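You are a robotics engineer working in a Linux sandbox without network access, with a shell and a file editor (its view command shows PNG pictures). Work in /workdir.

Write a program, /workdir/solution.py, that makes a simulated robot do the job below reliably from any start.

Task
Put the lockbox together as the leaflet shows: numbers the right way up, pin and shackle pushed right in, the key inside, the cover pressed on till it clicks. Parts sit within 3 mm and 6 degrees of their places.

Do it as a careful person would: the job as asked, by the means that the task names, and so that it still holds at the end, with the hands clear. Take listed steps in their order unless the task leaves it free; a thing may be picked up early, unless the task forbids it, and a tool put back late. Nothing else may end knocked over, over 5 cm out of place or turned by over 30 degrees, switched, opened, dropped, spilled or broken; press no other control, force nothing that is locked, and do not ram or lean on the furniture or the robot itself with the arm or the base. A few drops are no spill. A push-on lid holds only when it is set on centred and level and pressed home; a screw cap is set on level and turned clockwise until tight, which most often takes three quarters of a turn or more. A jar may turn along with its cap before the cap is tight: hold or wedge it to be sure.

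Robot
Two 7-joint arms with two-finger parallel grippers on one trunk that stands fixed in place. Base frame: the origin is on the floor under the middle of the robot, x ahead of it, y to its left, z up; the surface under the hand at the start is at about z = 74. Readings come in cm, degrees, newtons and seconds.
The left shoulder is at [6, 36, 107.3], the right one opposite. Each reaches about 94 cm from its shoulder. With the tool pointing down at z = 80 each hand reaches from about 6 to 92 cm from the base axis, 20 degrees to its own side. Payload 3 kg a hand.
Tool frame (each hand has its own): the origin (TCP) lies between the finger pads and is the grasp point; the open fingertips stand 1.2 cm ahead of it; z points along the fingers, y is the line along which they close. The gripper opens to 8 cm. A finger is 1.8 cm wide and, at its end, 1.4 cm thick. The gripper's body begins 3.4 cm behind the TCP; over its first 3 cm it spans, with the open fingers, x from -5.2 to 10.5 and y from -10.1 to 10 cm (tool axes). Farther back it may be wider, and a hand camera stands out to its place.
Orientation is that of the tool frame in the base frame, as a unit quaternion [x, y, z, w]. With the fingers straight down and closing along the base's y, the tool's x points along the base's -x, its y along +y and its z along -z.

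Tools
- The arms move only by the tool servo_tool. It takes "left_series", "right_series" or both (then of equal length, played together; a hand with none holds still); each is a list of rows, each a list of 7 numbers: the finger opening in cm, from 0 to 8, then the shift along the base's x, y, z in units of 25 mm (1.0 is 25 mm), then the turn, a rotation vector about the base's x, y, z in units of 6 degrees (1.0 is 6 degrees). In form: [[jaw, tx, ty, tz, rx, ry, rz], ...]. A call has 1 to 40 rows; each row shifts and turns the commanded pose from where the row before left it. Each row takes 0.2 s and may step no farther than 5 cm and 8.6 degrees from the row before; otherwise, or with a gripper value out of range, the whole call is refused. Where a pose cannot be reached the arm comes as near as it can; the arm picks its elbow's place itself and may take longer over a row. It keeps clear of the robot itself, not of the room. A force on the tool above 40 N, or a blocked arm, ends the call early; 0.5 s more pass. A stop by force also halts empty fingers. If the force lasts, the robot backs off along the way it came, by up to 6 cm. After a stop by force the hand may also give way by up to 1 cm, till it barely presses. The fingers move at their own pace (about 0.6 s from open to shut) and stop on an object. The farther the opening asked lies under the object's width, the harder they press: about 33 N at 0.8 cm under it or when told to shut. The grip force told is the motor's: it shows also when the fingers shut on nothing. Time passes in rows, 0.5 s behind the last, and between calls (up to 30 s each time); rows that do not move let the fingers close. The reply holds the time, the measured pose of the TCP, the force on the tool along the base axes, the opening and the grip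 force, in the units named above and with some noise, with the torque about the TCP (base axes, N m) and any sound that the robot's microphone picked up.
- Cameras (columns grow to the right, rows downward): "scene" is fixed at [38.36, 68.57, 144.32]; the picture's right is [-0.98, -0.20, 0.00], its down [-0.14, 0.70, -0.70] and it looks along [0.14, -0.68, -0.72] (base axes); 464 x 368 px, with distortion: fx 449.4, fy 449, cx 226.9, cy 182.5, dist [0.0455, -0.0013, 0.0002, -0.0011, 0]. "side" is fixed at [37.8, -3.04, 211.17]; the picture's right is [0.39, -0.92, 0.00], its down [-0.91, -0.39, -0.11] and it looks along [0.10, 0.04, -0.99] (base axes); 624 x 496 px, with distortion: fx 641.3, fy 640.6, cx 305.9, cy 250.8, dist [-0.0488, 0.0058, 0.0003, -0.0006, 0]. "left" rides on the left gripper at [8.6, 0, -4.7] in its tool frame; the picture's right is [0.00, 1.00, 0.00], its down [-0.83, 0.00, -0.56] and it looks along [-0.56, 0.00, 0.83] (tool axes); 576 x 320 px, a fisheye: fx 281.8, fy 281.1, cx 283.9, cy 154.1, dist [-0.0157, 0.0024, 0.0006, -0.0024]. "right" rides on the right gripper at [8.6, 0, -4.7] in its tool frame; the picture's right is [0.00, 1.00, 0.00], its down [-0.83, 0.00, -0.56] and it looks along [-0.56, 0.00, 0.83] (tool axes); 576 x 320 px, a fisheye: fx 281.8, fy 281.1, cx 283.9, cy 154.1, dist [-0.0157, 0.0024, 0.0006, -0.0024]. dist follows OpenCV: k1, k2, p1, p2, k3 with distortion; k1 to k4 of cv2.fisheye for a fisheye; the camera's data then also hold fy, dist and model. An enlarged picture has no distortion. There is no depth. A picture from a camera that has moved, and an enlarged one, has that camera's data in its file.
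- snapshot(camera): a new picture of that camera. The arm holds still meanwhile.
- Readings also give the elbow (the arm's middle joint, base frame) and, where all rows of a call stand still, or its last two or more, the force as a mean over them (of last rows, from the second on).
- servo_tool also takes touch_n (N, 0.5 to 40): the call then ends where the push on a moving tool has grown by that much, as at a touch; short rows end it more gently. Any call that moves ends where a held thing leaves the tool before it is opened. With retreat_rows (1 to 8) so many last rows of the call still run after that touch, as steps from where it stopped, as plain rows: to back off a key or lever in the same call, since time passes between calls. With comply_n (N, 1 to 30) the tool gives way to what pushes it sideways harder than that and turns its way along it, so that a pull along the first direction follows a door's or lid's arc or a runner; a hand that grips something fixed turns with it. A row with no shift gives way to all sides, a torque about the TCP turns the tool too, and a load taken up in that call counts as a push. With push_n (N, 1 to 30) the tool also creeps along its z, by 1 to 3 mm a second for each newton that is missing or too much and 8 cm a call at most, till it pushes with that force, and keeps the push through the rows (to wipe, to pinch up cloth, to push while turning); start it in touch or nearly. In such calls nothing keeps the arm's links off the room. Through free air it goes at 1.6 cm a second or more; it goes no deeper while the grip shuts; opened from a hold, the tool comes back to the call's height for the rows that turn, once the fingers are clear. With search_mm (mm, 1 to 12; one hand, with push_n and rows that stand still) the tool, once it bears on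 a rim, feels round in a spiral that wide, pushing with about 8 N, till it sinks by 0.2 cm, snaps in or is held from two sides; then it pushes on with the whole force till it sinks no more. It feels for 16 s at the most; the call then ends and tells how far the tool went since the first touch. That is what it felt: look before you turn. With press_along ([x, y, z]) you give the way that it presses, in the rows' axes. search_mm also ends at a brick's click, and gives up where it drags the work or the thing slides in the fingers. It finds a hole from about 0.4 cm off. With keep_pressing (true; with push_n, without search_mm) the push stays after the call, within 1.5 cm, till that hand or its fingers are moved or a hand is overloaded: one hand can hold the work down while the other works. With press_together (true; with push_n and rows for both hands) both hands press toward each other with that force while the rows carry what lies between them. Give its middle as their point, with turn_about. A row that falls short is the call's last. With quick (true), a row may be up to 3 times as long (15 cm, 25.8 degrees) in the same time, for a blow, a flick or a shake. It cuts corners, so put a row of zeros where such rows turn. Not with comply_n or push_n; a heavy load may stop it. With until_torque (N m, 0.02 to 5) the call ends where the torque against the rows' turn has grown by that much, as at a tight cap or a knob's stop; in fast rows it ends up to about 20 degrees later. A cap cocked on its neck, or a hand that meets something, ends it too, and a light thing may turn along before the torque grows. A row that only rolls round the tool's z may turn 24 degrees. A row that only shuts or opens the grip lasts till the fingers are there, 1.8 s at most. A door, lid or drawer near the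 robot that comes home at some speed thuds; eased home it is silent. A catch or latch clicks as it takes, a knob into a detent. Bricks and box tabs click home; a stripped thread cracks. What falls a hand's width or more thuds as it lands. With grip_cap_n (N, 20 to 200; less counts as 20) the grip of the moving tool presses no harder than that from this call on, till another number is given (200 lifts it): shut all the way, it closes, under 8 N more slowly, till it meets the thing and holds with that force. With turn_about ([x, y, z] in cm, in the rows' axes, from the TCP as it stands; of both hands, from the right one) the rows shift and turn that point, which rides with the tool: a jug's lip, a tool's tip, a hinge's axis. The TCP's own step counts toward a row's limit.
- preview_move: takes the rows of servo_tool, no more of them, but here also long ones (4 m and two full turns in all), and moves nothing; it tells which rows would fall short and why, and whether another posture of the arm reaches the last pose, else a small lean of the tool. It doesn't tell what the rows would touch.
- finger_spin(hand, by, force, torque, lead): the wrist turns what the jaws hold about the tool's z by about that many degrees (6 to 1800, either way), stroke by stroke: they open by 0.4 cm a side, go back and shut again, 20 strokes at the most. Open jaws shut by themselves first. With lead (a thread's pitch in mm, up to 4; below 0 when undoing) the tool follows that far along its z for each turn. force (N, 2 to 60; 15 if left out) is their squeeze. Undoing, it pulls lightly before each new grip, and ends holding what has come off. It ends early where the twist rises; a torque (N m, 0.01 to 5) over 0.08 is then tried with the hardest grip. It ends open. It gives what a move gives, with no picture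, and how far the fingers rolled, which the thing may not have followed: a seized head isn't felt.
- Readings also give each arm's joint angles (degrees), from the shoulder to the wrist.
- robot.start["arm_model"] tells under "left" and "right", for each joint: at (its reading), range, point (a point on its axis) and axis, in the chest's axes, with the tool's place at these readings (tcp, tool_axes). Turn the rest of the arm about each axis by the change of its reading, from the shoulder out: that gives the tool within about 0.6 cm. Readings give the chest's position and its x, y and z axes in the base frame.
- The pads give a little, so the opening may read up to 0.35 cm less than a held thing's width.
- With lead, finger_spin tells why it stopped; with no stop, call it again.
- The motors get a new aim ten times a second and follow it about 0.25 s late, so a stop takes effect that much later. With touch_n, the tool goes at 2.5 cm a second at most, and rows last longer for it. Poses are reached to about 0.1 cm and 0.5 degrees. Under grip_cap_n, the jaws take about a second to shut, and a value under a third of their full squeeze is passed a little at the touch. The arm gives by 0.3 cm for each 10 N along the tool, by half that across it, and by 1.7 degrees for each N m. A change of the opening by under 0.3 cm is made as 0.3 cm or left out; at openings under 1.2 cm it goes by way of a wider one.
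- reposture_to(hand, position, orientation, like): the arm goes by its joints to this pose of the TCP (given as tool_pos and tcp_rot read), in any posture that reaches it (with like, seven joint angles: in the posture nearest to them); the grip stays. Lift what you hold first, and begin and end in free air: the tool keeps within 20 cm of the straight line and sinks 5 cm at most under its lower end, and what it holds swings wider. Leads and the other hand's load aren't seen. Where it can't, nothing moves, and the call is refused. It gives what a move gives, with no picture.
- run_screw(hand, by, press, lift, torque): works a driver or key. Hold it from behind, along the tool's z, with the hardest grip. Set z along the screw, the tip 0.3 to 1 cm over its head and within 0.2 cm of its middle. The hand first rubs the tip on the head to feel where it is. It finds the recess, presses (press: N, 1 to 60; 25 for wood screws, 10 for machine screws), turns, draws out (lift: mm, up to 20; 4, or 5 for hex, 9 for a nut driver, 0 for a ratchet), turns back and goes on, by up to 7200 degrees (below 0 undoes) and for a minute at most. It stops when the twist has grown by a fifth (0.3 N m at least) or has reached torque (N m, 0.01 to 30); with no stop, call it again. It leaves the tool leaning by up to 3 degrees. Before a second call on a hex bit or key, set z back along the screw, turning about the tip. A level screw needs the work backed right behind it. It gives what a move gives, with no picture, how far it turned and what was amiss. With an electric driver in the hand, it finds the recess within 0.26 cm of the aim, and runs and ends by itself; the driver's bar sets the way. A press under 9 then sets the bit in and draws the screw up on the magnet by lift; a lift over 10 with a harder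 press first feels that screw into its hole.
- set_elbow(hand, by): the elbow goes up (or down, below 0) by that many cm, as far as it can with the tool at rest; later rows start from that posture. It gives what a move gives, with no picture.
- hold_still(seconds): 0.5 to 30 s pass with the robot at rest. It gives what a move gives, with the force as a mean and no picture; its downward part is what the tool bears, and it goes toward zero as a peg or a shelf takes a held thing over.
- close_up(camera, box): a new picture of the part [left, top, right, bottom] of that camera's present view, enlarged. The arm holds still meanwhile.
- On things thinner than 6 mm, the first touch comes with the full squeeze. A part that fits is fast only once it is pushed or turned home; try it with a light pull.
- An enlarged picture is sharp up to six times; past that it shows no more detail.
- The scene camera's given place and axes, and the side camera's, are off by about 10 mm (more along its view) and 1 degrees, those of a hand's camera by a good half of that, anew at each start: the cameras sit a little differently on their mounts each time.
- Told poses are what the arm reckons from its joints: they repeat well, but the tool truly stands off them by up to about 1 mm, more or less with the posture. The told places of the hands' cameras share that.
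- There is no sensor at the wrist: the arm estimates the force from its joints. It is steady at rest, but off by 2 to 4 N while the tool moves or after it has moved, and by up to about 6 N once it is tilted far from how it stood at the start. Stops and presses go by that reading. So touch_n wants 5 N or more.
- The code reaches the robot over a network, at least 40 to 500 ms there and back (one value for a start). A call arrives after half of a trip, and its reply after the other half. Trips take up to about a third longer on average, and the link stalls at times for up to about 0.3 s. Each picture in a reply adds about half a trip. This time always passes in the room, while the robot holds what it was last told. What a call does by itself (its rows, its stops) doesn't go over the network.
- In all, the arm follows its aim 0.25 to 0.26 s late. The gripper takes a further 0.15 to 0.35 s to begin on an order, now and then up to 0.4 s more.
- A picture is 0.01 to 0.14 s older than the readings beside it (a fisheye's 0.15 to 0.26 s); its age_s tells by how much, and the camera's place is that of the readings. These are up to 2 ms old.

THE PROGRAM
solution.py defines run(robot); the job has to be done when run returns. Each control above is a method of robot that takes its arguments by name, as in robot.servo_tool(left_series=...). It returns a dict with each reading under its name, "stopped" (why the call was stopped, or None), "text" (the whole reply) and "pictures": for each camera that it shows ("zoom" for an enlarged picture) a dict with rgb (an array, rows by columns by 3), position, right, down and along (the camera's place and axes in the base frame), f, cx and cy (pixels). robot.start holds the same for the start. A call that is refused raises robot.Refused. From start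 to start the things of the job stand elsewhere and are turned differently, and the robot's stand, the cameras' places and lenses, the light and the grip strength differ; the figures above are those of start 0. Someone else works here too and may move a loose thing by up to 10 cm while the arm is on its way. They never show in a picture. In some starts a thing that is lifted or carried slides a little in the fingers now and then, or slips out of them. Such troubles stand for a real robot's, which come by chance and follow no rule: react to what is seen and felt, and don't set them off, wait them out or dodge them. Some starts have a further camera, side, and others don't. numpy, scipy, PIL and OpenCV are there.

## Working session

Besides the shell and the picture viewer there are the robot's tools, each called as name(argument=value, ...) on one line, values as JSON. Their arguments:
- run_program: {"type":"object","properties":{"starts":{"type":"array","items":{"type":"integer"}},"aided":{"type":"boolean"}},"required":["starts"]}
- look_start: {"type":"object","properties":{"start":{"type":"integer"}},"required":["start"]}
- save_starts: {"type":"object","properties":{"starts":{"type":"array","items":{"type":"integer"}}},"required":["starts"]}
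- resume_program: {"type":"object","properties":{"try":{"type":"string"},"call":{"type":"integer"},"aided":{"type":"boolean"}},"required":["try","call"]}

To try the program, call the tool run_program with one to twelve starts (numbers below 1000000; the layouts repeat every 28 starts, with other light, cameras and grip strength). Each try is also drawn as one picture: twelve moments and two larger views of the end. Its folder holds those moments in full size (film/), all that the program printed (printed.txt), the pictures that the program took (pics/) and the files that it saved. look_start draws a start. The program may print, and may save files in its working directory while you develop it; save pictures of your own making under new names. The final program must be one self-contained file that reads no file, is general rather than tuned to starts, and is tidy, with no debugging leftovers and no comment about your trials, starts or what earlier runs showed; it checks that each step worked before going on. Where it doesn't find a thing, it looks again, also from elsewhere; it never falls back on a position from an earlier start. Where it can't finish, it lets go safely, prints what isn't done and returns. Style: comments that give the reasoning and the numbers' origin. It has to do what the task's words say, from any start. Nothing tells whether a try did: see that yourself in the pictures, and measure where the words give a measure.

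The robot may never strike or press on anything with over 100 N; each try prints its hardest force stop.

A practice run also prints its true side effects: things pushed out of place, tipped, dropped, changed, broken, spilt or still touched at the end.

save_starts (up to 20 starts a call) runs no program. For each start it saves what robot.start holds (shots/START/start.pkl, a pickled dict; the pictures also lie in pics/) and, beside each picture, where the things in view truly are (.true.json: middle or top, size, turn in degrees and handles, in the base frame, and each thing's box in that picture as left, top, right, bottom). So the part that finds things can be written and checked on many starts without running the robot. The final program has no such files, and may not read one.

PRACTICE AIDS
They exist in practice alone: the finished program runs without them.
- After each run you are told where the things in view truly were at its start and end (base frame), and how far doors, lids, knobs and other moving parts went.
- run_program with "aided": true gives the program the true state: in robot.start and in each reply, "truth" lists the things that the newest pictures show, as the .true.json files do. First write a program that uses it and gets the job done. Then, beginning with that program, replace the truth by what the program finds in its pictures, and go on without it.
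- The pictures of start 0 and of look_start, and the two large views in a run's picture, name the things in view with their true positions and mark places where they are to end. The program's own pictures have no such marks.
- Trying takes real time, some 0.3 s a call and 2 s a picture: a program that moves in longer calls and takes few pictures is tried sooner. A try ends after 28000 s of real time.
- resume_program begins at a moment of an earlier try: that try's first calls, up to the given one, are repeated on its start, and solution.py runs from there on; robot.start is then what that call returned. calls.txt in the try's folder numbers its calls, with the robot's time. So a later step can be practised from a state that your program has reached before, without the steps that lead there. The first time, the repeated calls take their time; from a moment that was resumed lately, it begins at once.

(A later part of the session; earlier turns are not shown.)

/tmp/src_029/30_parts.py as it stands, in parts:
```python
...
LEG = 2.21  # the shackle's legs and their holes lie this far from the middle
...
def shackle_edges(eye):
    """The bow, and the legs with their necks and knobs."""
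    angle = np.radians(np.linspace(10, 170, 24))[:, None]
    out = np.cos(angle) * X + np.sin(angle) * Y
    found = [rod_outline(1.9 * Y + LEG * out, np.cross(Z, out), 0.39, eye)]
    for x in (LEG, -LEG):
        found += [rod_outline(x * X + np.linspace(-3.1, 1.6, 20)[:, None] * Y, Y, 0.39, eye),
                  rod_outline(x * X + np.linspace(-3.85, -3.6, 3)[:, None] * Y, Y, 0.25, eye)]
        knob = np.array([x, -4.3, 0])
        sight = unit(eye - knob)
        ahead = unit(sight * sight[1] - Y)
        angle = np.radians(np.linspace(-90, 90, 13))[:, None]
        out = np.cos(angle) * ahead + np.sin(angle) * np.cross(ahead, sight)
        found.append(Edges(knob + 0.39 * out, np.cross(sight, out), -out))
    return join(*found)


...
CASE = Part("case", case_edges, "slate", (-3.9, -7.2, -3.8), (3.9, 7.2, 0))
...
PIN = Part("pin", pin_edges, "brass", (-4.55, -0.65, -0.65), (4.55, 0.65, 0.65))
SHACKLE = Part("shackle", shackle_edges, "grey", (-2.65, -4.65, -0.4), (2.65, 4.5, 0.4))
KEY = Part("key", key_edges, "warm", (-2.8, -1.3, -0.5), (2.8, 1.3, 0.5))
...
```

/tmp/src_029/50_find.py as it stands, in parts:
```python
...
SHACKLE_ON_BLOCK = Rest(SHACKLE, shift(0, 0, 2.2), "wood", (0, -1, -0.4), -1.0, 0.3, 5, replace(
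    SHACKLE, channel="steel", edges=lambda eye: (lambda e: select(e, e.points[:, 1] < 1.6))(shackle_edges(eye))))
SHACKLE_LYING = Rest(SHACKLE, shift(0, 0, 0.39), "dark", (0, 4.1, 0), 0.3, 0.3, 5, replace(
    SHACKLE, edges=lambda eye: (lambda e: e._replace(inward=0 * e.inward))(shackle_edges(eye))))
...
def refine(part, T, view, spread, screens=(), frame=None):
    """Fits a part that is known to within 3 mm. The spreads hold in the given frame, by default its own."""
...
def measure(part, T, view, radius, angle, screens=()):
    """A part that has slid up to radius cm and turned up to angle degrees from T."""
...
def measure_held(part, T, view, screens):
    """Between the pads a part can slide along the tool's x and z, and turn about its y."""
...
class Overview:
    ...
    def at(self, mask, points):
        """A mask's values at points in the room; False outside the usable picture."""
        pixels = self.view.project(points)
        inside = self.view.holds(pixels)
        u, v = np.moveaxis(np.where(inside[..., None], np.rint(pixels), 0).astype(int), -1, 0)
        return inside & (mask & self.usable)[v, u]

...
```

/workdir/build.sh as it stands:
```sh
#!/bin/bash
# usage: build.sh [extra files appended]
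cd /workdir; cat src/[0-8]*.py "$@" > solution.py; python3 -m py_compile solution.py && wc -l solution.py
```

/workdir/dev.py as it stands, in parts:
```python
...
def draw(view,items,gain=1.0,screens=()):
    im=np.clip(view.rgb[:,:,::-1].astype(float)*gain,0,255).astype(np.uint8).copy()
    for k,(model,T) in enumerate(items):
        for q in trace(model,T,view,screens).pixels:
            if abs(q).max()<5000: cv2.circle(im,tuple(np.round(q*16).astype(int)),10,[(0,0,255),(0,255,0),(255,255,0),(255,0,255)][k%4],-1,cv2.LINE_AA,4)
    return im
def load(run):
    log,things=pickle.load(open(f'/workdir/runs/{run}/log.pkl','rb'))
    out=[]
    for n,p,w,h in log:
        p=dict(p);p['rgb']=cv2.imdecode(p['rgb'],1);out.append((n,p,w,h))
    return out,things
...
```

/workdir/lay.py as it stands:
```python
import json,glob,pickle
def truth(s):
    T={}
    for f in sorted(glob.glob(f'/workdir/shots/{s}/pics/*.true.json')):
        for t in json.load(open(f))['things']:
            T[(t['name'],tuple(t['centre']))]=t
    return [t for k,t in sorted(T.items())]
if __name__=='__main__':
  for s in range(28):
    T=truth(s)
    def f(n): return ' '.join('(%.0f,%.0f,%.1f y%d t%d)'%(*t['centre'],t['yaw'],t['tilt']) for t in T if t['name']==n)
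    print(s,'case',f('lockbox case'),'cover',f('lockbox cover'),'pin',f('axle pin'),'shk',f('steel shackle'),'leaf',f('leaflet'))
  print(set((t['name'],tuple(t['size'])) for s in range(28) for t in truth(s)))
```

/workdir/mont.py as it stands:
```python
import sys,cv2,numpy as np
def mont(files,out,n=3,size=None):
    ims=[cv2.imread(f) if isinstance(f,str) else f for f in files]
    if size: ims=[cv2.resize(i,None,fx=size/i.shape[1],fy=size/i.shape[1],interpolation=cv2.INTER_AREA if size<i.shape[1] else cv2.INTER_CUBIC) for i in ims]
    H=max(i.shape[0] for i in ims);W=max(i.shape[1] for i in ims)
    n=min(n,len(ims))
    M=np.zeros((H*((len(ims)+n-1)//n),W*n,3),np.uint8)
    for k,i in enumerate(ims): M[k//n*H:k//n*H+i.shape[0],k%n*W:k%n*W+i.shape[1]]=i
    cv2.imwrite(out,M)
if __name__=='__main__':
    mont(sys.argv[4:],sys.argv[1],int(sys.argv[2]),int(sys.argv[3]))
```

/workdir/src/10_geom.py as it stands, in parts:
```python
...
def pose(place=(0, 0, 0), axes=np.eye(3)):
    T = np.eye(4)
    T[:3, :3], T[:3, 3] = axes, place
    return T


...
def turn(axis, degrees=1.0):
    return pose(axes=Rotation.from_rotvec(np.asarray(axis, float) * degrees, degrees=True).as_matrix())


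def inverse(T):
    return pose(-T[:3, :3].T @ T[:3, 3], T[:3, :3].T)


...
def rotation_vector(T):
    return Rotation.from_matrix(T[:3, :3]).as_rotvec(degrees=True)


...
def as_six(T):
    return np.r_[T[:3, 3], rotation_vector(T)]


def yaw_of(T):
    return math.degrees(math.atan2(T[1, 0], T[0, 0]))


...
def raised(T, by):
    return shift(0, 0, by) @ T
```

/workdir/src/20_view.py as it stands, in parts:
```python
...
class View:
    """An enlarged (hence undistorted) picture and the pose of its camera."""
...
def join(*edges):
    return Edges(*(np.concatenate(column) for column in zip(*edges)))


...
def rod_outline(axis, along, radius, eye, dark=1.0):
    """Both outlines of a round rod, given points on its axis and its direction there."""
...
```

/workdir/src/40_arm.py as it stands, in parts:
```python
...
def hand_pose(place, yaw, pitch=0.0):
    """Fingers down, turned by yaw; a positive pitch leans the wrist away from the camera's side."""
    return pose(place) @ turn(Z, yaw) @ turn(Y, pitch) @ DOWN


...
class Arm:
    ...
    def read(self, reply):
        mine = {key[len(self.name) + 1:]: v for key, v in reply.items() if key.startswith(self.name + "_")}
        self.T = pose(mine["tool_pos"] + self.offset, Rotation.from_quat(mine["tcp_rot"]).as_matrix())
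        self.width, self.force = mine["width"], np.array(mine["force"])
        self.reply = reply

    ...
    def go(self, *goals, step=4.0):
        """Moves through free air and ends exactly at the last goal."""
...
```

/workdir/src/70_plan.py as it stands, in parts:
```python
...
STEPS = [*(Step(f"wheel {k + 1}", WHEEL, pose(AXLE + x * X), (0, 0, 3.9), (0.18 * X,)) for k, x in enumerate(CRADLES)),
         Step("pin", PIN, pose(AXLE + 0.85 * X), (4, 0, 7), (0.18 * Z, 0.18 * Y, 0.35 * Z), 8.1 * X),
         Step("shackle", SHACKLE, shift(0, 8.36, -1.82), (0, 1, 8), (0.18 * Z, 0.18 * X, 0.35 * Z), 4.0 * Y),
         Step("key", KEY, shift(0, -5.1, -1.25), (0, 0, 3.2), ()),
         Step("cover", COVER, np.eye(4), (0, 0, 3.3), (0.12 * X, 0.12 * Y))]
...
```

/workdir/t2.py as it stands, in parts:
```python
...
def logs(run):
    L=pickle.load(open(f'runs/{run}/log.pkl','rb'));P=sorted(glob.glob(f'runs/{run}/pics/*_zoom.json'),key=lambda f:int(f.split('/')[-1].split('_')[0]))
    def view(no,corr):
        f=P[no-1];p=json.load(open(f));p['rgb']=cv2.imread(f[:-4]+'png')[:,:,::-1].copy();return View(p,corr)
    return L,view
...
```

View /workdir/v/m.png

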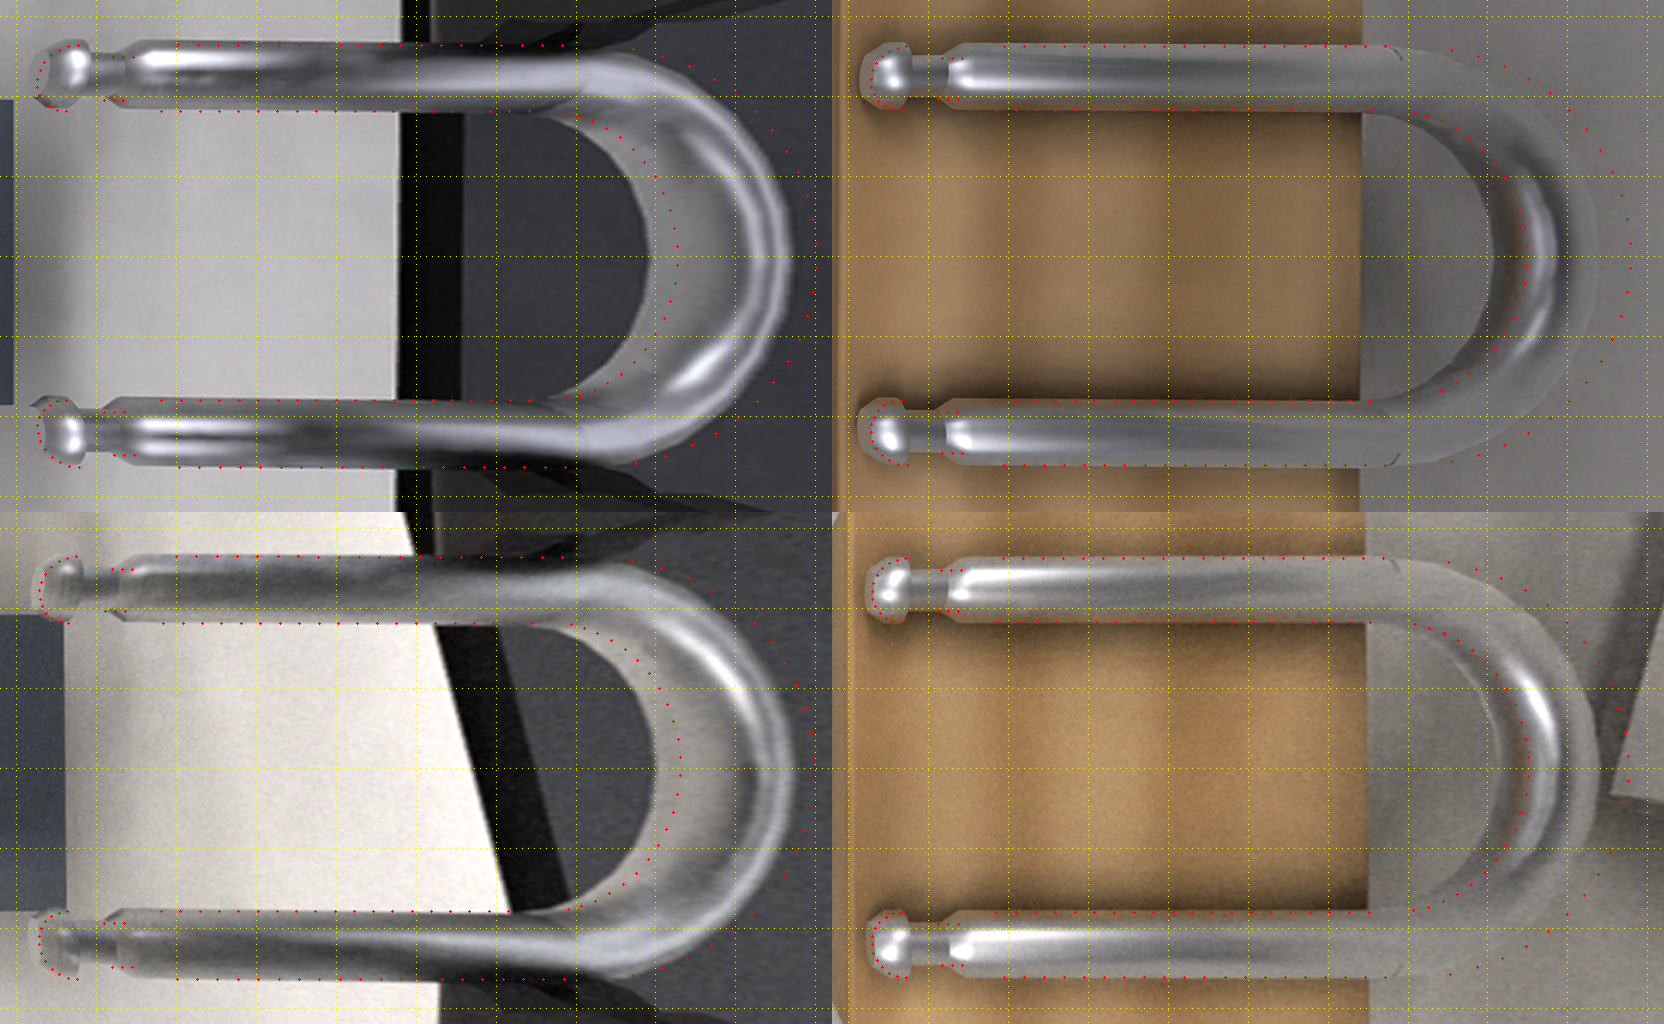

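```bash
cd /workdir; python3 - <<'E'
f='src/30_parts.py';s=open(f).read()
s=s.replace("rod_outline(1.9 * Y + LEG * out","rod_outline(1.54 * Y + LEG * out").replace("np.linspace(-3.1, 1.6, 20)","np.linspace(-3.4, 1.4, 20)").replace("np.linspace(-3.85, -3.6, 3)","np.linspace(-4.1, -3.87, 3)").replace("[x, -4.3, 0]","[x, -4.36, 0]").replace("(-2.65, -4.65, -0.4), (2.65, 4.5, 0.4)","(-2.65, -4.75, -0.4), (2.65, 4.15, 0.4)")
open(f,'w').write(s)
f='src/50_find.py';s=open(f).read()
s=s.replace("(0, 4.1, 0)","(0, 3.75, 0)");open(f,'w').write(s)
E
cat > t3.py <<'E'
from t2 import *
ims=[]
for r in('030_start2','030_start13'):
  L,view=logs(r)
  for e in L:
    if e['kind']=='held' and e['part']=='shackle':
        v=view(e['no'],e['corr']);f=measure_held(SHACKLE,e['T'],v,e['screens']);print(r,'held',f.score,as_six(inverse(e['T'])@f.T))
    if e['kind']=='measure' and e['part']=='shackle':
        v=view(e['no'],e['corr']);f=measure(SHACKLE_ON_BLOCK.looks,e['T'],v,.6,5,e['screens']);print(r,'block',f.score,as_six(inverse(e['out'])@f.T),f.T[:3,3])
    if e['kind']=='review' and e['step']==e['done'][-1]:
        v=view(e['no'],e['corr']);f=measure(CASE,e['C'],v,.75,5,e['screens']);C=f.T;items=[(CASE.edges,C)]
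        walls=[(C,(-3.9,-7.2,-3.8),(-3.29,7.2,0)),(C,(3.29,-7.2,-3.8),(3.9,7.2,0)),(C,(-3.9,5.2,-3.8),(3.9,7.2,0)),(C,(-3.9,3.4,-3.8),(3.9,3.93,0)),(C,(-3.9,-3.51,-3.8),(3.9,-3,0)),(C,(-3.9,-7.2,-3.8),(3.9,-6.7,0))]
        for k in e['done']:
            st=STEPS[k];T=st.at(C);part=SHACKLE_LYING.looks if st.part is SHACKLE else st.part
            g=refine(part,T,v,(.5,.5,.05,.1,.1,3),walls);print('   ',st.name,'%.2f'%g.score,as_six(inverse(T)@g.T)[[0,1,2,5]]);items.append((part.edges,g.T))
        if e['step']>=3: ims.append(draw(v,items,1.4,walls))
mont(ims,'v/m.png',2,760)
E
OMP_NUM_THREADS=1 python3 t3.py
```

```text
    wheel 1 0.65 [ 0.061 -0.033  0.006  0.272]
    wheel 1 0.53 [ 0.057 -0.035  0.005  0.507]
    wheel 2 0.56 [-0.033  0.035  0.004 -0.526]
    wheel 1 0.54 [ 0.058 -0.03   0.005  0.26 ]
    wheel 2 0.68 [-0.019  0.008  0.006 -0.045]
    wheel 3 0.69 [ 0.003  0.015  0.005 -0.092]
    wheel 1 0.72 [0.041 0.017 0.005 0.038]
    wheel 2 0.53 [-0.053 -0.031  0.005 -0.315]
    wheel 3 0.72 [-0.057  0.01   0.005  0.178]
    pin 0.68 [-0.054  0.036 -0.001  0.112]
030_start2 block 0.6016949152542372 [-0.013  0.06   0.005 -0.001  0.     0.   ] [ 70.719 -12.234  76.164]
030_start2 block 0.8220338983050848 [-0.012 -0.139  0.018 -0.003 -0.001 -0.322] [ 70.556 -12.203  76.166]
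030_start2 held 0.5886075949367089 [-0.008 -0.133  0.008 -0.532  0.056 -0.627]
    wheel 1 0.72 [0.044 0.016 0.005 0.051]
    wheel 2 0.54 [-0.05  -0.042  0.005 -0.341]
    wheel 3 0.75 [-0.057 -0.005  0.005 -0.008]
    pin 0.68 [-0.054  0.043 -0.001 -0.025]
    shackle 0.53 [ 0.155  0.08   0.002 -0.833]
    wheel 1 0.58 [ 0.071 -0.028  0.006  0.323]
    wheel 2 0.69 [-0.018  0.004  0.006 -0.092]
    wheel 3 0.71 [-0.027  0.017  0.006  0.04 ]
    pin 0.64 [-0.013  0.049 -0.002 -0.011]
    shackle 0.60 [-0.01  -0.033 -0.004 -0.191]
    key 0.94 [-0.073  0.009  0.002  0.052]
    wheel 1 0.81 [ 0.011  0.034  0.005 -0.107]
    wheel 1 0.81 [ 0.015  0.019  0.005 -0.039]
    wheel 2 0.75 [ 0.041 -0.01   0.006 -0.075]
    wheel 1 0.75 [ 0.049 -0.017  0.003  0.364]
    wheel 2 0.54 [ 0.039 -0.043  0.003  0.43 ]
    wheel 3 0.82 [-0.048  0.018  0.003 -0.274]
    wheel 1 0.68 [0.017 0.018 0.006 0.051]
    wheel 2 0.69 [0.036 0.009 0.006 0.109]
    wheel 3 0.69 [-0.066 -0.046  0.005 -0.302]
    pin 0.69 [-0.044 -0.019 -0.001 -0.278]
030_start13 block 0.6016949152542372 [-0.003  0.06   0.001 -0.     0.     0.045] [ 77.205 -21.551  76.079]
030_start13 block 0.711864406779661 [-0.003 -0.061  0.014 -0.003  0.    -0.182] [ 77.258 -21.561  76.088]
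030_start13 held 0.5641025641025641 [-0.005  0.088  0.055  1.231  0.02  -0.438]
030_start13 held 0.5769230769230769 [-0.001  0.098  0.049  1.223  0.023 -0.434]
```

View /workdir/v/m.png

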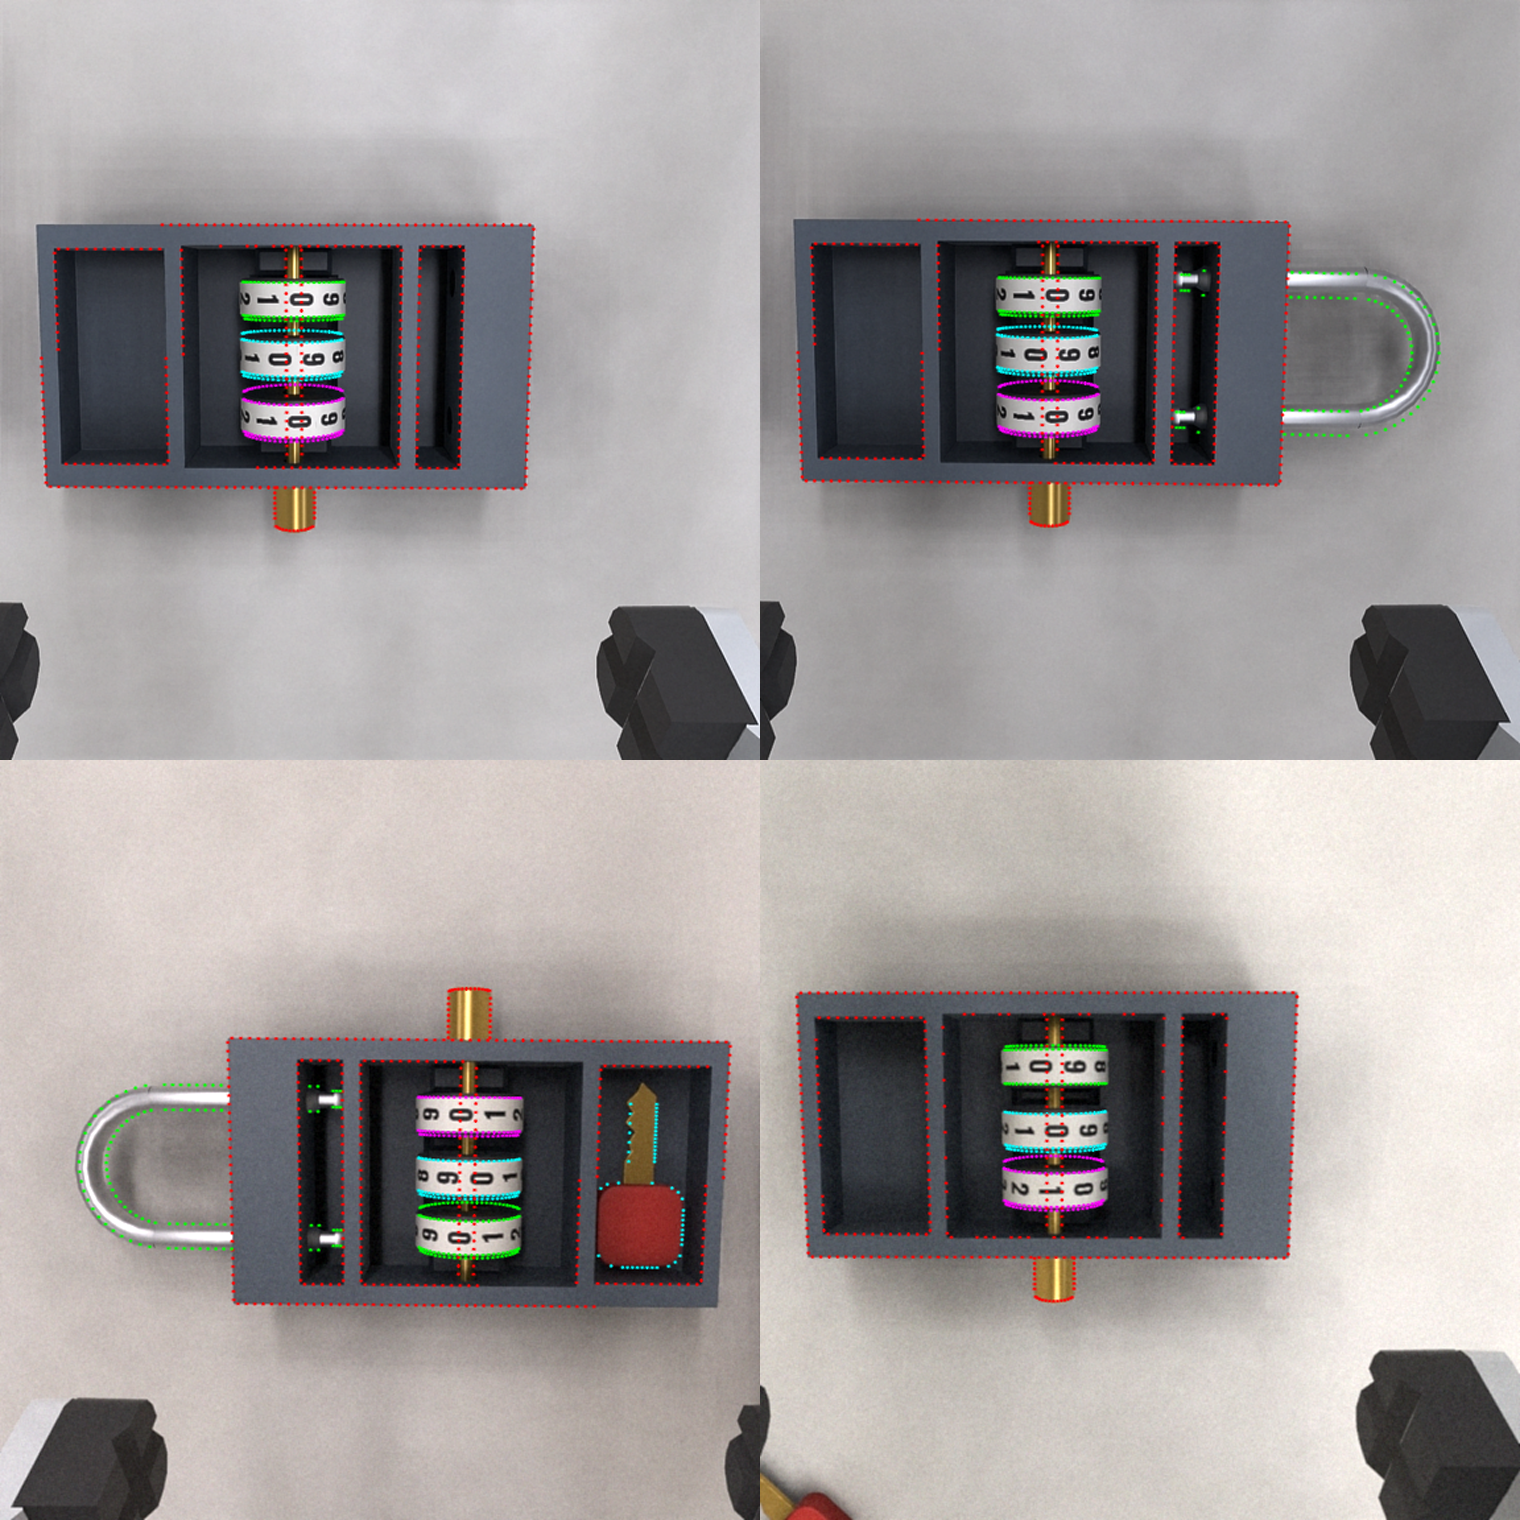

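```bash
cd /workdir; awk -F'[][]' '($2>=187 && $2<=302)||($2>=558&&$2<=600)' runs/030_start13/printed.txt | grep -v "preview\|SURVEY" | cut -c1-130; python3 mont.py v/m.png 3 520 runs/030_start13/n207_held.jpg runs/030_start13/n208_case.jpg runs/030_start13/n246_review.jpg runs/030_start13/n25[0-9]_case.jpg runs/030_start13/n56[0-9]_cover.jpg; ls runs/030_start13/n25[0-9]_case.jpg runs/030_start13/n56[0-9]_cover.jpg
```

```text
[187] PLAN wheel 2 : wheel at [56.8 -2.3] 152, right arm, cost 0.2 (grip 0 lean 0) 
[192]   measure wheel 0.98 [-0.02  0.02  0.   -0.47]
[192]   digits 0.55
[192] PLAN wheel 2 : wheel at [56.8 -2.4] 151, right arm, cost 0.2 (grip 0 lean 0) 
[196]   measure wheel 0.91 [ 0.02 -0.    0.01 -0.1 ]
[200]   lowered [ 0.02 -0.03 -0.07] [ 0.7 -0.3 -0.2]
[202]   taken, width 2.99
[207]   held wheel 0.77 [ 0.09 -0.   -0.05  0.   -0.44 -0.06]
[208]   measure case 0.99 [ 0.31 -0.14  0.04 -0.07]
[212]    stop stopped in row 12 (right hand): the force on the tool changed by as much as was asked; the []
[212]   lowered [ 0.05 -0.02  1.01] [ 1.7  0.  -0.6]
[220]   held wheel 0.81 [ 0.01  0.   -0.01 -0.   -0.1  -0.03]
[221]   measure case 1.00 [-0.02  0.04  0.05 -0.  ]
[225]    stop stopped in row 11 (right hand): the force on the tool changed by as much as was asked; the []
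[225]   lowered [0.03 0.08 1.01] [0.6 0.8 0.8]
[233]   held wheel 0.81 [ 0.   -0.   -0.    0.   -0.01 -0.  ]
[234]   measure case 0.99 [ 0.02 -0.01  0.04 -0.01]
[238]   lowered [-0.13  0.   -0.05] [ 2.2 -0.8  0.8]
[246] REVIEW done: 2
[246] PLAN wheel 3 : case at [40.4  2. ] 0, right arm, cost 2.9 (grip 2 lean 0) -> [38. -2.] 30
[250]   measure case 0.98 [-0.19 -0.13  0.06  0.  ]
[254]   measure case 0.97 [ 0.   -0.06  0.06 -0.06]
[258]    stop stopped in row 4 (right hand): the force on the tool changed by as much as was asked; the  []
[258]   lowered [ 0.04 -0.05  2.44] [ 1.4 -0.4  1. ]
[302] PLAN wheel 3 : case at [40.1  2.1] 0, left arm, cost 3.0 (grip 2 lean 0) -> [40. -6.] 75
[567]   measure cover 0.93 [-0.09  0.1  -0.03  0.03  0.5  -0.04]
[571]   measure cover 0.88 [-0.02  0.03  0.04 -0.04 -0.15 -0.08]
[573]   lowered [0.01 0.03 0.02] [0.3 0.3 1. ]
[575]   taken, width 1.26
[580]   lowered [0.04 0.12 4.66] [0.1 0.2 0.4]
[585]    stop stopped in row 19 (left hand): the force on the tool changed by as much as was asked; the  []
[585]   lowered [0.05 0.05 0.28] [2.3 0.2 0.7]
runs/030_start13/n250_case.jpg
runs/030_start13/n254_case.jpg
runs/030_start13/n567_cover.jpg
```

View /workdir/v/m.png

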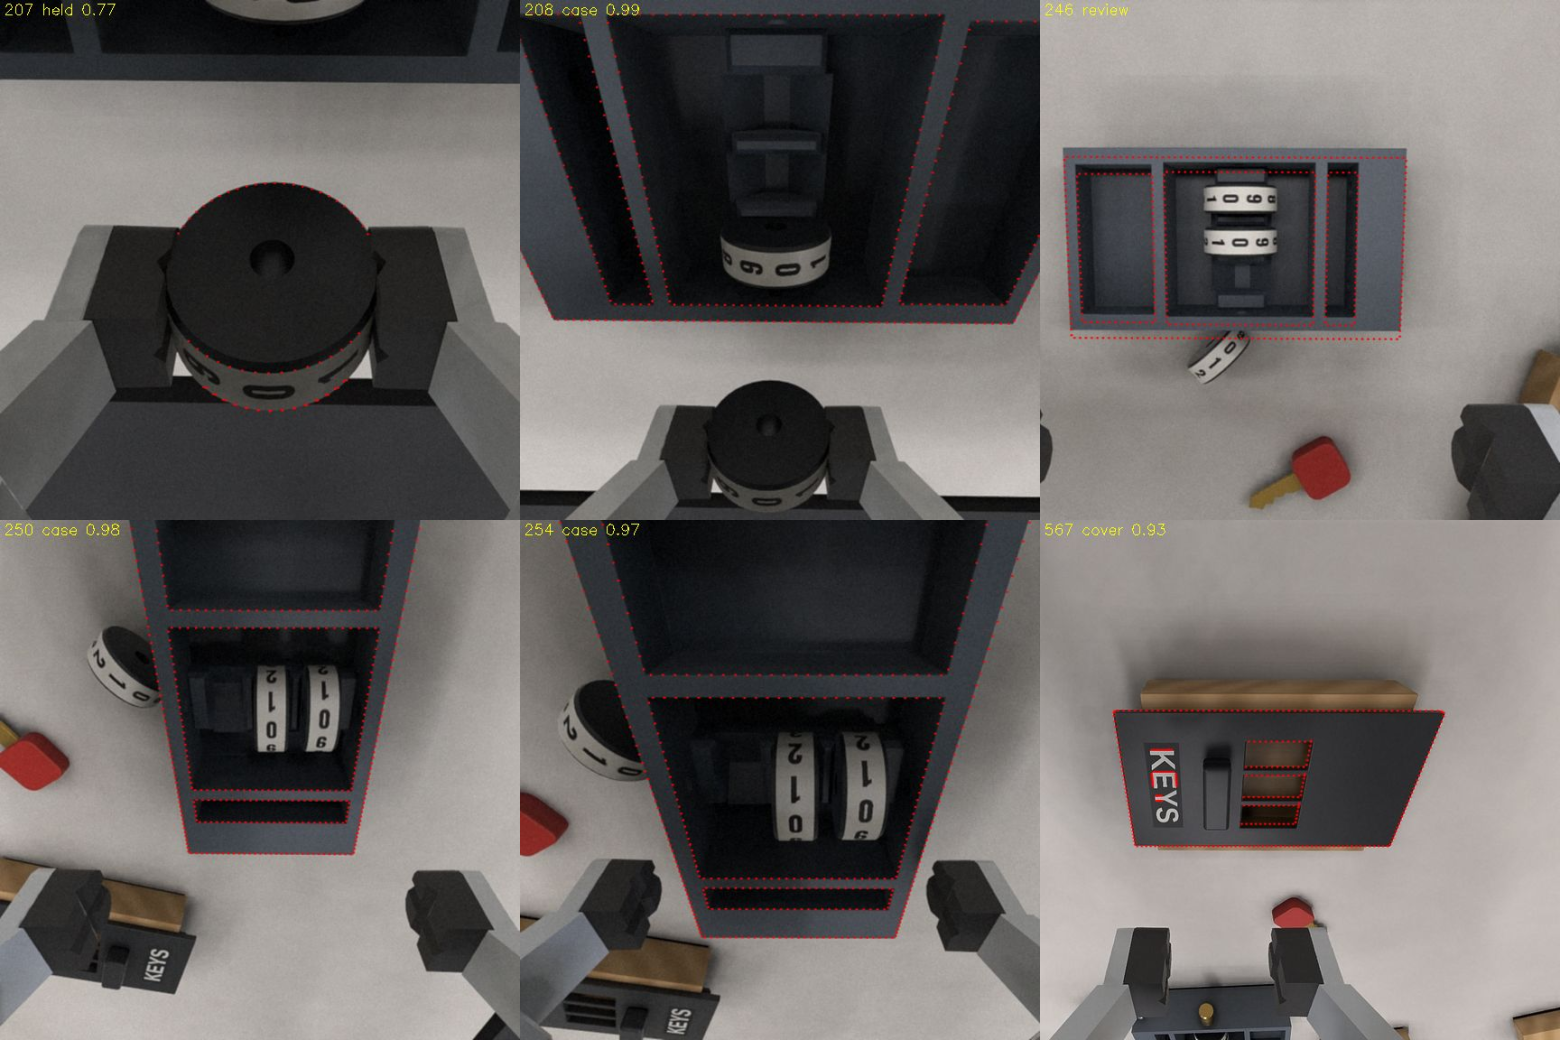

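```bash
cd /workdir; cat > t3.py <<'E'
from t2 import *
for r in('030_start2','030_start13'):
  L,view=logs(r);print(r)
  for e in L:
    if (e['kind']=='measure' and e['part']=='case') or (e['kind']=='review' and e['step']==e['done'][-1]):
        v=view(e['no'],e['corr']);T=e.get('out',e.get('C'))
        T=measure(CASE,T,v,.45,2,e['screens']).T
        o=[]
        for sp in((1,1,.03,.05,.05,8),(1,1,.5,.05,.05,8),(1,1,.5,2,2,8)):
            T0=T.copy();T0[2,3]=77.82
            f=refine(CASE,T0,v,sp,e['screens']);o.append('%s %6.2f %.2f'%(f.T[:3,3].round(2),yaw_of(f.T),f.score))
        print(e['call'],e['kind'][:3],'L' if e['corr'][0,3]==L[0]['views'][0][1][0,3] else 'R',' | '.join(o),rotation_vector(turn(Z,-yaw_of(f.T))@f.T)[:2].round(2))
E
OMP_NUM_THREADS=1 python3 t3.py
```

```text
030_start2
69 mea L [64.38  7.12 77.82] -59.27 0.98 | [64.38  7.12 77.83] -59.27 0.98 | [64.38  7.12 77.82] -59.26 0.98 [ 0.35 -0.08]
71 mea L [64.37  7.07 77.83] -59.28 0.96 | [64.37  7.07 77.83] -59.28 0.96 | [64.36  7.07 77.83] -59.28 0.96 [ 0.36 -0.15]
110 mea L [39.98 -5.92 77.82]  90.57 0.96 | [39.98 -5.92 77.81]  90.57 0.96 | [39.98 -5.92 77.81]  90.58 0.96 [-0.07  0.3 ]
123 rev L [40.03 -5.99 77.82]  90.56 0.97 | [40.03 -5.99 77.82]  90.56 0.97 | [40.03 -5.99 77.82]  90.56 0.97 [-0.11  0.35]
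179 mea L [39.98 -5.95 77.81]  90.58 0.97 | [39.98 -5.95 77.81]  90.58 0.97 | [39.98 -5.95 77.8 ]  90.59 0.97 [-0.09  0.31]
190 rev L [39.99 -6.02 77.81]  90.55 1.00 | [39.99 -6.02 77.81]  90.55 1.00 | [39.99 -6.01 77.8 ]  90.55 1.00 [-0.04  0.48]
236 mea L [39.96 -5.92 77.8 ]  90.57 0.97 | [39.96 -5.93 77.8 ]  90.57 0.97 | [39.96 -5.92 77.79]  90.57 0.98 [-0.05  0.29]
249 rev L [39.99 -6.01 77.82]  90.55 1.00 | [39.99 -6.01 77.82]  90.55 1.00 | [39.99 -6.01 77.81]  90.54 1.00 [-0.04  0.45]
274 mea R [39.97 -5.91 77.81]  90.46 1.00 | [39.97 -5.91 77.8 ]  90.46 1.00 | [39.96 -5.91 77.8 ]  90.43 1.00 [-0.16  0.05]
296 rev R [39.98 -6.09 77.83]  90.46 1.00 | [39.98 -6.09 77.83]  90.46 1.00 | [39.98 -6.09 77.83]  90.46 1.00 [-0.01 -0.12]
317 mea R [40.01 -6.09 77.82]  90.42 0.99 | [40.01 -6.09 77.83]  90.41 0.99 | [40.   -6.09 77.88]  90.40 0.94 [-0.61 -0.03]
336 rev R [40.6  -6.24 77.83]  90.02 1.00 | [40.6  -6.24 77.83]  90.02 1.00 | [40.6  -6.24 77.83]  90.03 1.00 [ 0.07 -0.14]
358 mea L [40.62 -6.23 77.76]  90.05 1.00 | [40.61 -6.23 77.75]  90.04 1.00 | [40.61 -6.23 77.75]  90.09 1.00 [-0.09  0.32]
370 rev L [40.67 -6.3  77.81]  90.08 0.99 | [40.67 -6.3  77.8 ]  90.08 0.99 | [40.67 -6.3  77.8 ]  90.08 0.99 [-0.1   0.38]
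563 mea L [40.66 -6.27 77.85]  90.14 1.00 | [40.66 -6.27 77.86]  90.14 1.00 | [40.66 -6.27 77.86]  90.14 1.00 [0.15 0.03]
566 mea L [40.73 -6.26 77.86]  90.11 1.00 | [40.73 -6.26 77.86]  90.11 1.00 | [40.73 -6.26 77.86]  90.12 1.00 [ 0.23 -0.  ]
030_start13
70 mea R [68.12 -3.12 77.72] -89.66 0.99 | [68.13 -3.12 77.71] -89.66 0.99 | [68.13 -3.12 77.7 ] -89.66 1.00 [ 0.2 -0.1]
74 mea R [68.11 -3.11 77.71] -89.68 1.00 | [68.11 -3.11 77.7 ] -89.68 1.00 | [68.11 -3.11 77.7 ] -89.68 1.00 [ 0.15 -0.04]
113 mea R [40.07  2.01 77.71]   0.13 0.97 | [40.07  2.02 77.7 ]   0.12 0.98 | [40.07  2.01 77.69]   0.14 1.00 [ 0.08 -0.41]
124 rev R [40.03  2.   77.8 ]   0.13 1.00 | [40.03  2.   77.79]   0.13 1.00 | [40.03  2.   77.8 ]   0.14 1.00 [ 0.12 -0.22]
208 mea R [40.4   1.99 77.72]   0.11 0.99 | [40.4   1.99 77.71]   0.11 0.99 | [40.41  1.99 77.7 ]   0.12 1.00 [-0.04  0.29]
221 mea R [40.38  2.02 77.73]   0.10 0.99 | [40.38  2.03 77.72]   0.11 1.00 | [40.38  2.03 77.72]   0.12 1.00 [-0.02  0.29]
234 mea R [40.4   2.02 77.73]   0.10 0.99 | [40.4   2.02 77.72]   0.11 0.99 | [40.41  2.02 77.71]   0.12 1.00 [-0.01  0.29]
246 rev R [40.02  2.   77.79]   0.12 0.99 | [40.02  2.   77.78]   0.12 0.99 | [40.01  2.   77.78]   0.13 0.99 [ 0.02 -0.24]
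250 mea R [40.21  1.87 77.76]   0.10 0.98 | [40.21  1.88 77.75]   0.11 0.98 | [40.21  1.88 77.74]   0.11 0.98 [ 0.16 -0.  ]
254 mea R [40.21  1.82 77.74]   0.05 0.96 | [40.21  1.82 77.73]   0.05 0.98 | [40.22  1.82 77.72]   0.07 0.98 [0.24 0.02]
310 mea L [40.15  2.12 77.84]   0.20 0.99 | [40.15  2.12 77.84]   0.20 0.99 | [40.16  2.12 77.84]   0.19 0.99 [0.08 0.15]
314 mea L [40.18  2.09 77.85]   0.19 0.99 | [40.18  2.09 77.85]   0.19 0.99 | [40.19  2.09 77.85]   0.16 0.99 [0.04 0.23]
352 mea L [39.92 -6.02 77.85]  75.88 1.00 | [39.92 -6.02 77.86]  75.88 1.00 | [39.93 -6.02 77.86]  75.87 0.99 [ 0.2  -0.13]
364 rev L [39.91 -6.01 77.82]  75.94 1.00 | [39.91 -6.01 77.83]  75.94 1.00 | [39.91 -6.01 77.83]  75.92 1.00 [ 0.2  -0.02]
389 mea R [39.93 -6.32 77.71]  75.74 0.99 | [39.93 -6.31 77.69]  75.74 0.99 | [39.93 -6.31 77.69]  75.75 0.99 [ 0.06 -0.12]
412 rev R [39.83 -6.59 77.8 ]  75.86 1.00 | [39.83 -6.59 77.8 ]  75.86 1.00 | [39.84 -6.59 77.8 ]  75.87 1.00 [ 0.14 -0.35]
435 mea R [40.08 -6.49 77.81]  75.89 0.85 | [40.06 -6.45 77.71]  75.88 0.96 | [40.06 -6.45 77.69]  75.89 0.96 [ 0.22 -0.02]
454 mea R [40.67 -6.66 77.81]  75.65 0.81 | [40.65 -6.63 77.7 ]  75.57 0.99 | [40.65 -6.64 77.7 ]  75.53 0.99 [ 0.05 -0.32]
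```

```bash
cd /workdir; sed -n '205,213p' runs/030_start13/calls.txt | cut -c1-300; cat > t4.py <<'E'
from dev import *
for s in range(28):
    st=pickle.load(open(f'shots/{s}/start.pkl','rb'));o=[]
    for h in('left','right'):
        v=View(st['pictures'][h]);T=pose(st[h+'_tool_pos'],Rotation.from_quat(st[h+'_tcp_rot']).as_matrix());o.append(as_six(inverse(T)@v.tool).round(2))
    print(s,*o)
E
python3 t4.py
```

```text
205 302.6 s servo_tool
206 303.6 s servo_tool
207 304.0 s close_up
208 304.3 s close_up
209 306.1 s servo_tool
210 307.2 s servo_tool
211 308.3 s servo_tool
212 311.3 s servo_tool
213 313.3 s servo_tool
0 [ 0.06  0.03 -0.02 -0.08  0.11  0.09] [ 0.04 -0.07 -0.03 -0.05  0.07  0.06]
1 [-0.08 -0.01 -0.    0.01 -0.01 -0.02] [-0.03  0.06 -0.03 -0.03 -0.14 -0.01]
2 [-0.04  0.03 -0.    0.02 -0.06  0.01] [ 0.04  0.04 -0.01  0.05 -0.03  0.03]
3 [-0.01  0.03  0.    0.1  -0.    0.01] [ 0.05  0.01 -0.02  0.07  0.03 -0.02]
4 [-0.03 -0.04  0.01  0.08 -0.03  0.07] [-0.06  0.03 -0.03  0.08 -0.07  0.02]
5 [ 0.07  0.04  0.   -0.06  0.04  0.05] [ 0.04 -0.05 -0.02 -0.05  0.06 -0.03]
6 [-0.    0.07  0.    0.02  0.11 -0.02] [ 0.08  0.   -0.   -0.02  0.09 -0.02]
7 [-0.07 -0.02 -0.02  0.02 -0.05  0.02] [-0.02  0.11 -0.03 -0.01 -0.05  0.01]
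8 [ 0.03  0.04 -0.   -0.07  0.01  0.1 ] [ 0.09 -0.04  0.03 -0.08  0.08  0.05]
9 [ 0.01 -0.06  0.    0.05  0.04  0.05] [-0.03  0.    0.01  0.1   0.08  0.06]
10 [ 0.   -0.04  0.01  0.03 -0.1   0.05] [-0.06 -0.04 -0.04  0.02 -0.13  0.08]
11 [-0.03  0.03 -0.01  0.03  0.16  0.05] [0.06 0.02 0.   0.07 0.05 0.02]
12 [ 0.05 -0.02  0.04 -0.02 -0.04  0.03] [ 0.01 -0.06 -0.04 -0.05 -0.02  0.07]
13 [ 0.05  0.05  0.03 -0.03  0.13 -0.  ] [ 0.22 -0.04  0.11 -0.01  0.08 -0.  ]
14 [-0.03 -0.05 -0.02  0.04 -0.   -0.14] [-0.07  0.05 -0.04 -0.03  0.04 -0.19]
15 [ 0.05 -0.02  0.01 -0.01  0.02 -0.02] [-0.03 -0.04 -0.01 -0.08 -0.03 -0.03]
16 [-0.04 -0.05  0.1   0.08 -0.04 -0.05] [-0.11 -0.02 -0.05  0.05 -0.09 -0.04]
17 [-0.02  0.04  0.02  0.09 -0.07 -0.02] [ 0.1  -0.04 -0.01  0.06 -0.05  0.03]
18 [0.06 0.02 0.01 0.06 0.05 0.04] [ 0.02 -0.06 -0.02 -0.01  0.01  0.02]
19 [-0.04 -0.04  0.01 -0.01 -0.02  0.  ] [-0.06  0.   -0.01 -0.02  0.06  0.02]
20 [-0.02 -0.04  0.01 -0.04 -0.03 -0.08] [-0.04  0.07 -0.05 -0.02 -0.08 -0.01]
21 [-0.04  0.04 -0.01  0.04 -0.06  0.01] [ 0.02  0.01 -0.05  0.06 -0.07  0.02]
22 [-0.02  0.09 -0.01 -0.01  0.04 -0.1 ] [ 0.04  0.02 -0.    0.05 -0.05 -0.12]
23 [-0.01  0.07 -0.03 -0.06 -0.13 -0.04] [ 0.08 -0.01 -0.03  0.05 -0.07 -0.01]
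24 [-0.07 -0.01 -0.01  0.03 -0.   -0.1 ] [-0.06  0.05 -0.01  0.03 -0.   -0.09]
25 [0.08 0.   0.02 0.07 0.1  0.07] [ 0.01 -0.08  0.    0.08  0.05  0.05]
26 [ 0.03 -0.04 -0.03 -0.06 -0.11  0.03] [-0.09 -0.02 -0.05 -0.12 -0.17  0.05]
27 [-0.32 -0.03  0.38  0.04  0.03  0.04] [-0.01  0.04 -0.    0.02  0.03  0.09]
```

```bash
cd /workdir; cat > exp_g.py <<'E'
np.set_printoptions(suppress=True,precision=3,linewidth=220)
def run(robot):
    for h in('left','right'):
        a=Arm(robot,h);print(h,'start offset',a.offset);a.offset=np.zeros(3);a.read(robot.start)
        def show(tag):
            r=robot.close_up(camera=h,box=[200,100,300,200]);v=View(r['pictures']['zoom']);a.read(r)
            print(tag,'base',(v.tool-a.T)[:3,3],'tool',as_six(inverse(a.T)@v.tool),r[h+'_tool_pos'])
        show('start')
        for p,y in(((45,20,100),0),((45,20,85),0),((45,20,85),-90),((45,20,85),-180),((65,0,90),-180)):
            try: a.go(hand_pose((p[0],p[1]*a.side,p[2]),y*a.side))
            except Trouble as e: print(e)
            show(str((p,y)))
        a.go(raised(a.T,10));a.go(a.standby)
E
./build.sh exp_g.py
```

```text
1701 solution.py
```

run_program(starts=[13,27], aided=true)

```text
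start 13: the program crashed; ended at 0 s after 1 calls; force stops 0; side effects: none; picture: runs/031_start13/film.png
truly, at the start (base frame, cm): lockbox case middle [68.3, -3.0, 75.9], turned -90.0 degrees; number wheel middle [58.7, -12.7, 75.5], turned 133.0 degrees; number wheel middle [57.0, -2.3, 75.5], turned 152.0 degrees; number wheel middle [56.2, -7.4, 75.5], turned 60.0 degrees; axle pin middle [53.6, -36.8, 74.5], turned -8.0 degrees; steel shackle middle [77.2, -21.5, 76.2], turned -75.0 degrees; door key middle [49.9, 0.3, 74.5], turned -60.0 degrees; lockbox cover middle [53.0, 20.0, 76.5], turned -108.0 degrees; cover rest block middle [53.0, 20.0, 75.2], turned -108.0 degrees; wheel holder middle [56.0, -25.0, 74.8], turned -90.0 degrees; shackle block middle [76.0, -21.8, 74.9], turned -75.0 degrees; leaflet middle [94.2, 0.5, 87.3], turned -92.0 degrees
truly, at the end (base frame, cm): lockbox case middle [68.3, -3.0, 75.9], turned -90.0 degrees; number wheel middle [58.7, -12.7, 75.5], turned 133.0 degrees; number wheel middle [57.0, -2.3, 75.5], turned 152.0 degrees; number wheel middle [56.2, -7.4, 75.5], turned 60.0 degrees; axle pin middle [53.6, -36.8, 74.5], turned -8.0 degrees; steel shackle middle [77.2, -21.5, 76.2], turned -75.0 degrees; door key middle [49.9, 0.3, 74.5], turned -60.0 degrees; lockbox cover middle [53.0, 20.0, 76.5], turned -108.0 degrees; cover rest block middle [53.0, 20.0, 75.2], turned -108.0 degrees; wheel holder middle [56.0, -25.0, 74.8], turned -90.0 degrees; shackle block middle [76.0, -21.8, 74.9], turned -75.0 degrees; leaflet middle [94.2, 0.5, 87.3], turned -92.0 degrees
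left start offset [-0.051  0.053 -0.035]
Traceback (most recent call last):
  File "solution.py", line 1696, in run
    show('start')
    ~~~~^^^^^^^^^
  File "solution.py", line 1694, in show
    r=robot.close_up(camera=h,box=[200,100,300,200]);v=View(r['pictures']['zoom']);a.read(r)
                                                                                   ~~~~~~^^^
  File "solution.py", line 553, in read
    self.T = pose(mine["tool_pos"] + self.offset, Rotation.from_quat(mine["tcp_rot"]).as_matrix())
                  ~~~~^^^^^^^^^^^^
KeyError: 'tool_pos'

start 27: the program crashed; ended at 0 s after 1 calls; force stops 0; side effects: none; picture: runs/031_start27/film.png
truly, at the start (base frame, cm): lockbox case middle [70.7, 11.5, 75.9], turned 116.0 degrees; number wheel middle [49.2, -10.1, 75.5], turned 169.0 degrees; number wheel middle [71.2, -22.4, 75.5], turned -50.0 degrees; number wheel middle [49.0, -17.7, 75.5], turned -60.0 degrees; axle pin middle [61.6, -26.7, 74.5], turned 157.0 degrees; steel shackle middle [73.0, -4.0, 76.2], turned -100.0 degrees; door key middle [56.5, 17.3, 74.5], turned -18.0 degrees; lockbox cover middle [74.2, 38.6, 76.0], turned 96.0 degrees; cover rest block middle [74.9, 30.6, 75.2], turned -120.0 degrees; wheel holder middle [61.0, -15.0, 74.8], turned -90.0 degrees; shackle block middle [71.7, -3.8, 74.9], turned -100.0 degrees; leaflet middle [95.3, 16.1, 87.3], turned -94.0 degrees
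truly, at the end (base frame, cm): lockbox case middle [70.7, 11.5, 75.9], turned 116.0 degrees; number wheel middle [49.2, -10.1, 75.5], turned 169.0 degrees; number wheel middle [71.2, -22.4, 75.5], turned -50.0 degrees; number wheel middle [49.0, -17.7, 75.5], turned -60.0 degrees; axle pin middle [61.6, -26.7, 74.5], turned 157.0 degrees; steel shackle middle [73.0, -4.0, 76.2], turned -100.0 degrees; door key middle [56.5, 17.3, 74.5], turned -18.0 degrees; lockbox cover middle [74.2, 38.6, 76.0], turned 96.0 degrees; cover rest block middle [74.9, 30.6, 75.2], turned -120.0 degrees; wheel holder middle [61.0, -15.0, 74.8], turned -90.0 degrees; shackle block middle [71.7, -3.8, 74.9], turned -100.0 degrees; leaflet middle [95.3, 16.1, 87.3], turned -94.0 degrees
left start offset [ 0.318 -0.028 -0.379]
Traceback (most recent call last):
  File "solution.py", line 1696, in run
    show('start')
    ~~~~^^^^^^^^^
  File "solution.py", line 1694, in show
    r=robot.close_up(camera=h,box=[200,100,300,200]);v=View(r['pictures']['zoom']);a.read(r)
                                                                                   ~~~~~~^^^
  File "solution.py", line 553, in read
    self.T = pose(mine["tool_pos"] + self.offset, Rotation.from_quat(mine["tcp_rot"]).as_matrix())
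                  ~~~~^^^^^^^^^^^^
KeyError: 'tool_pos'
```

```bash
cd /workdir; sed -i "s/v=View(r\['pictures'\]\['zoom'\]);a.read(r)/v=View(r['pictures']['zoom']);a.send(a.rows([a.T]*2));r=a.reply/" exp_g.py; ./build.sh exp_g.py
```

```text
1701 solution.py
```

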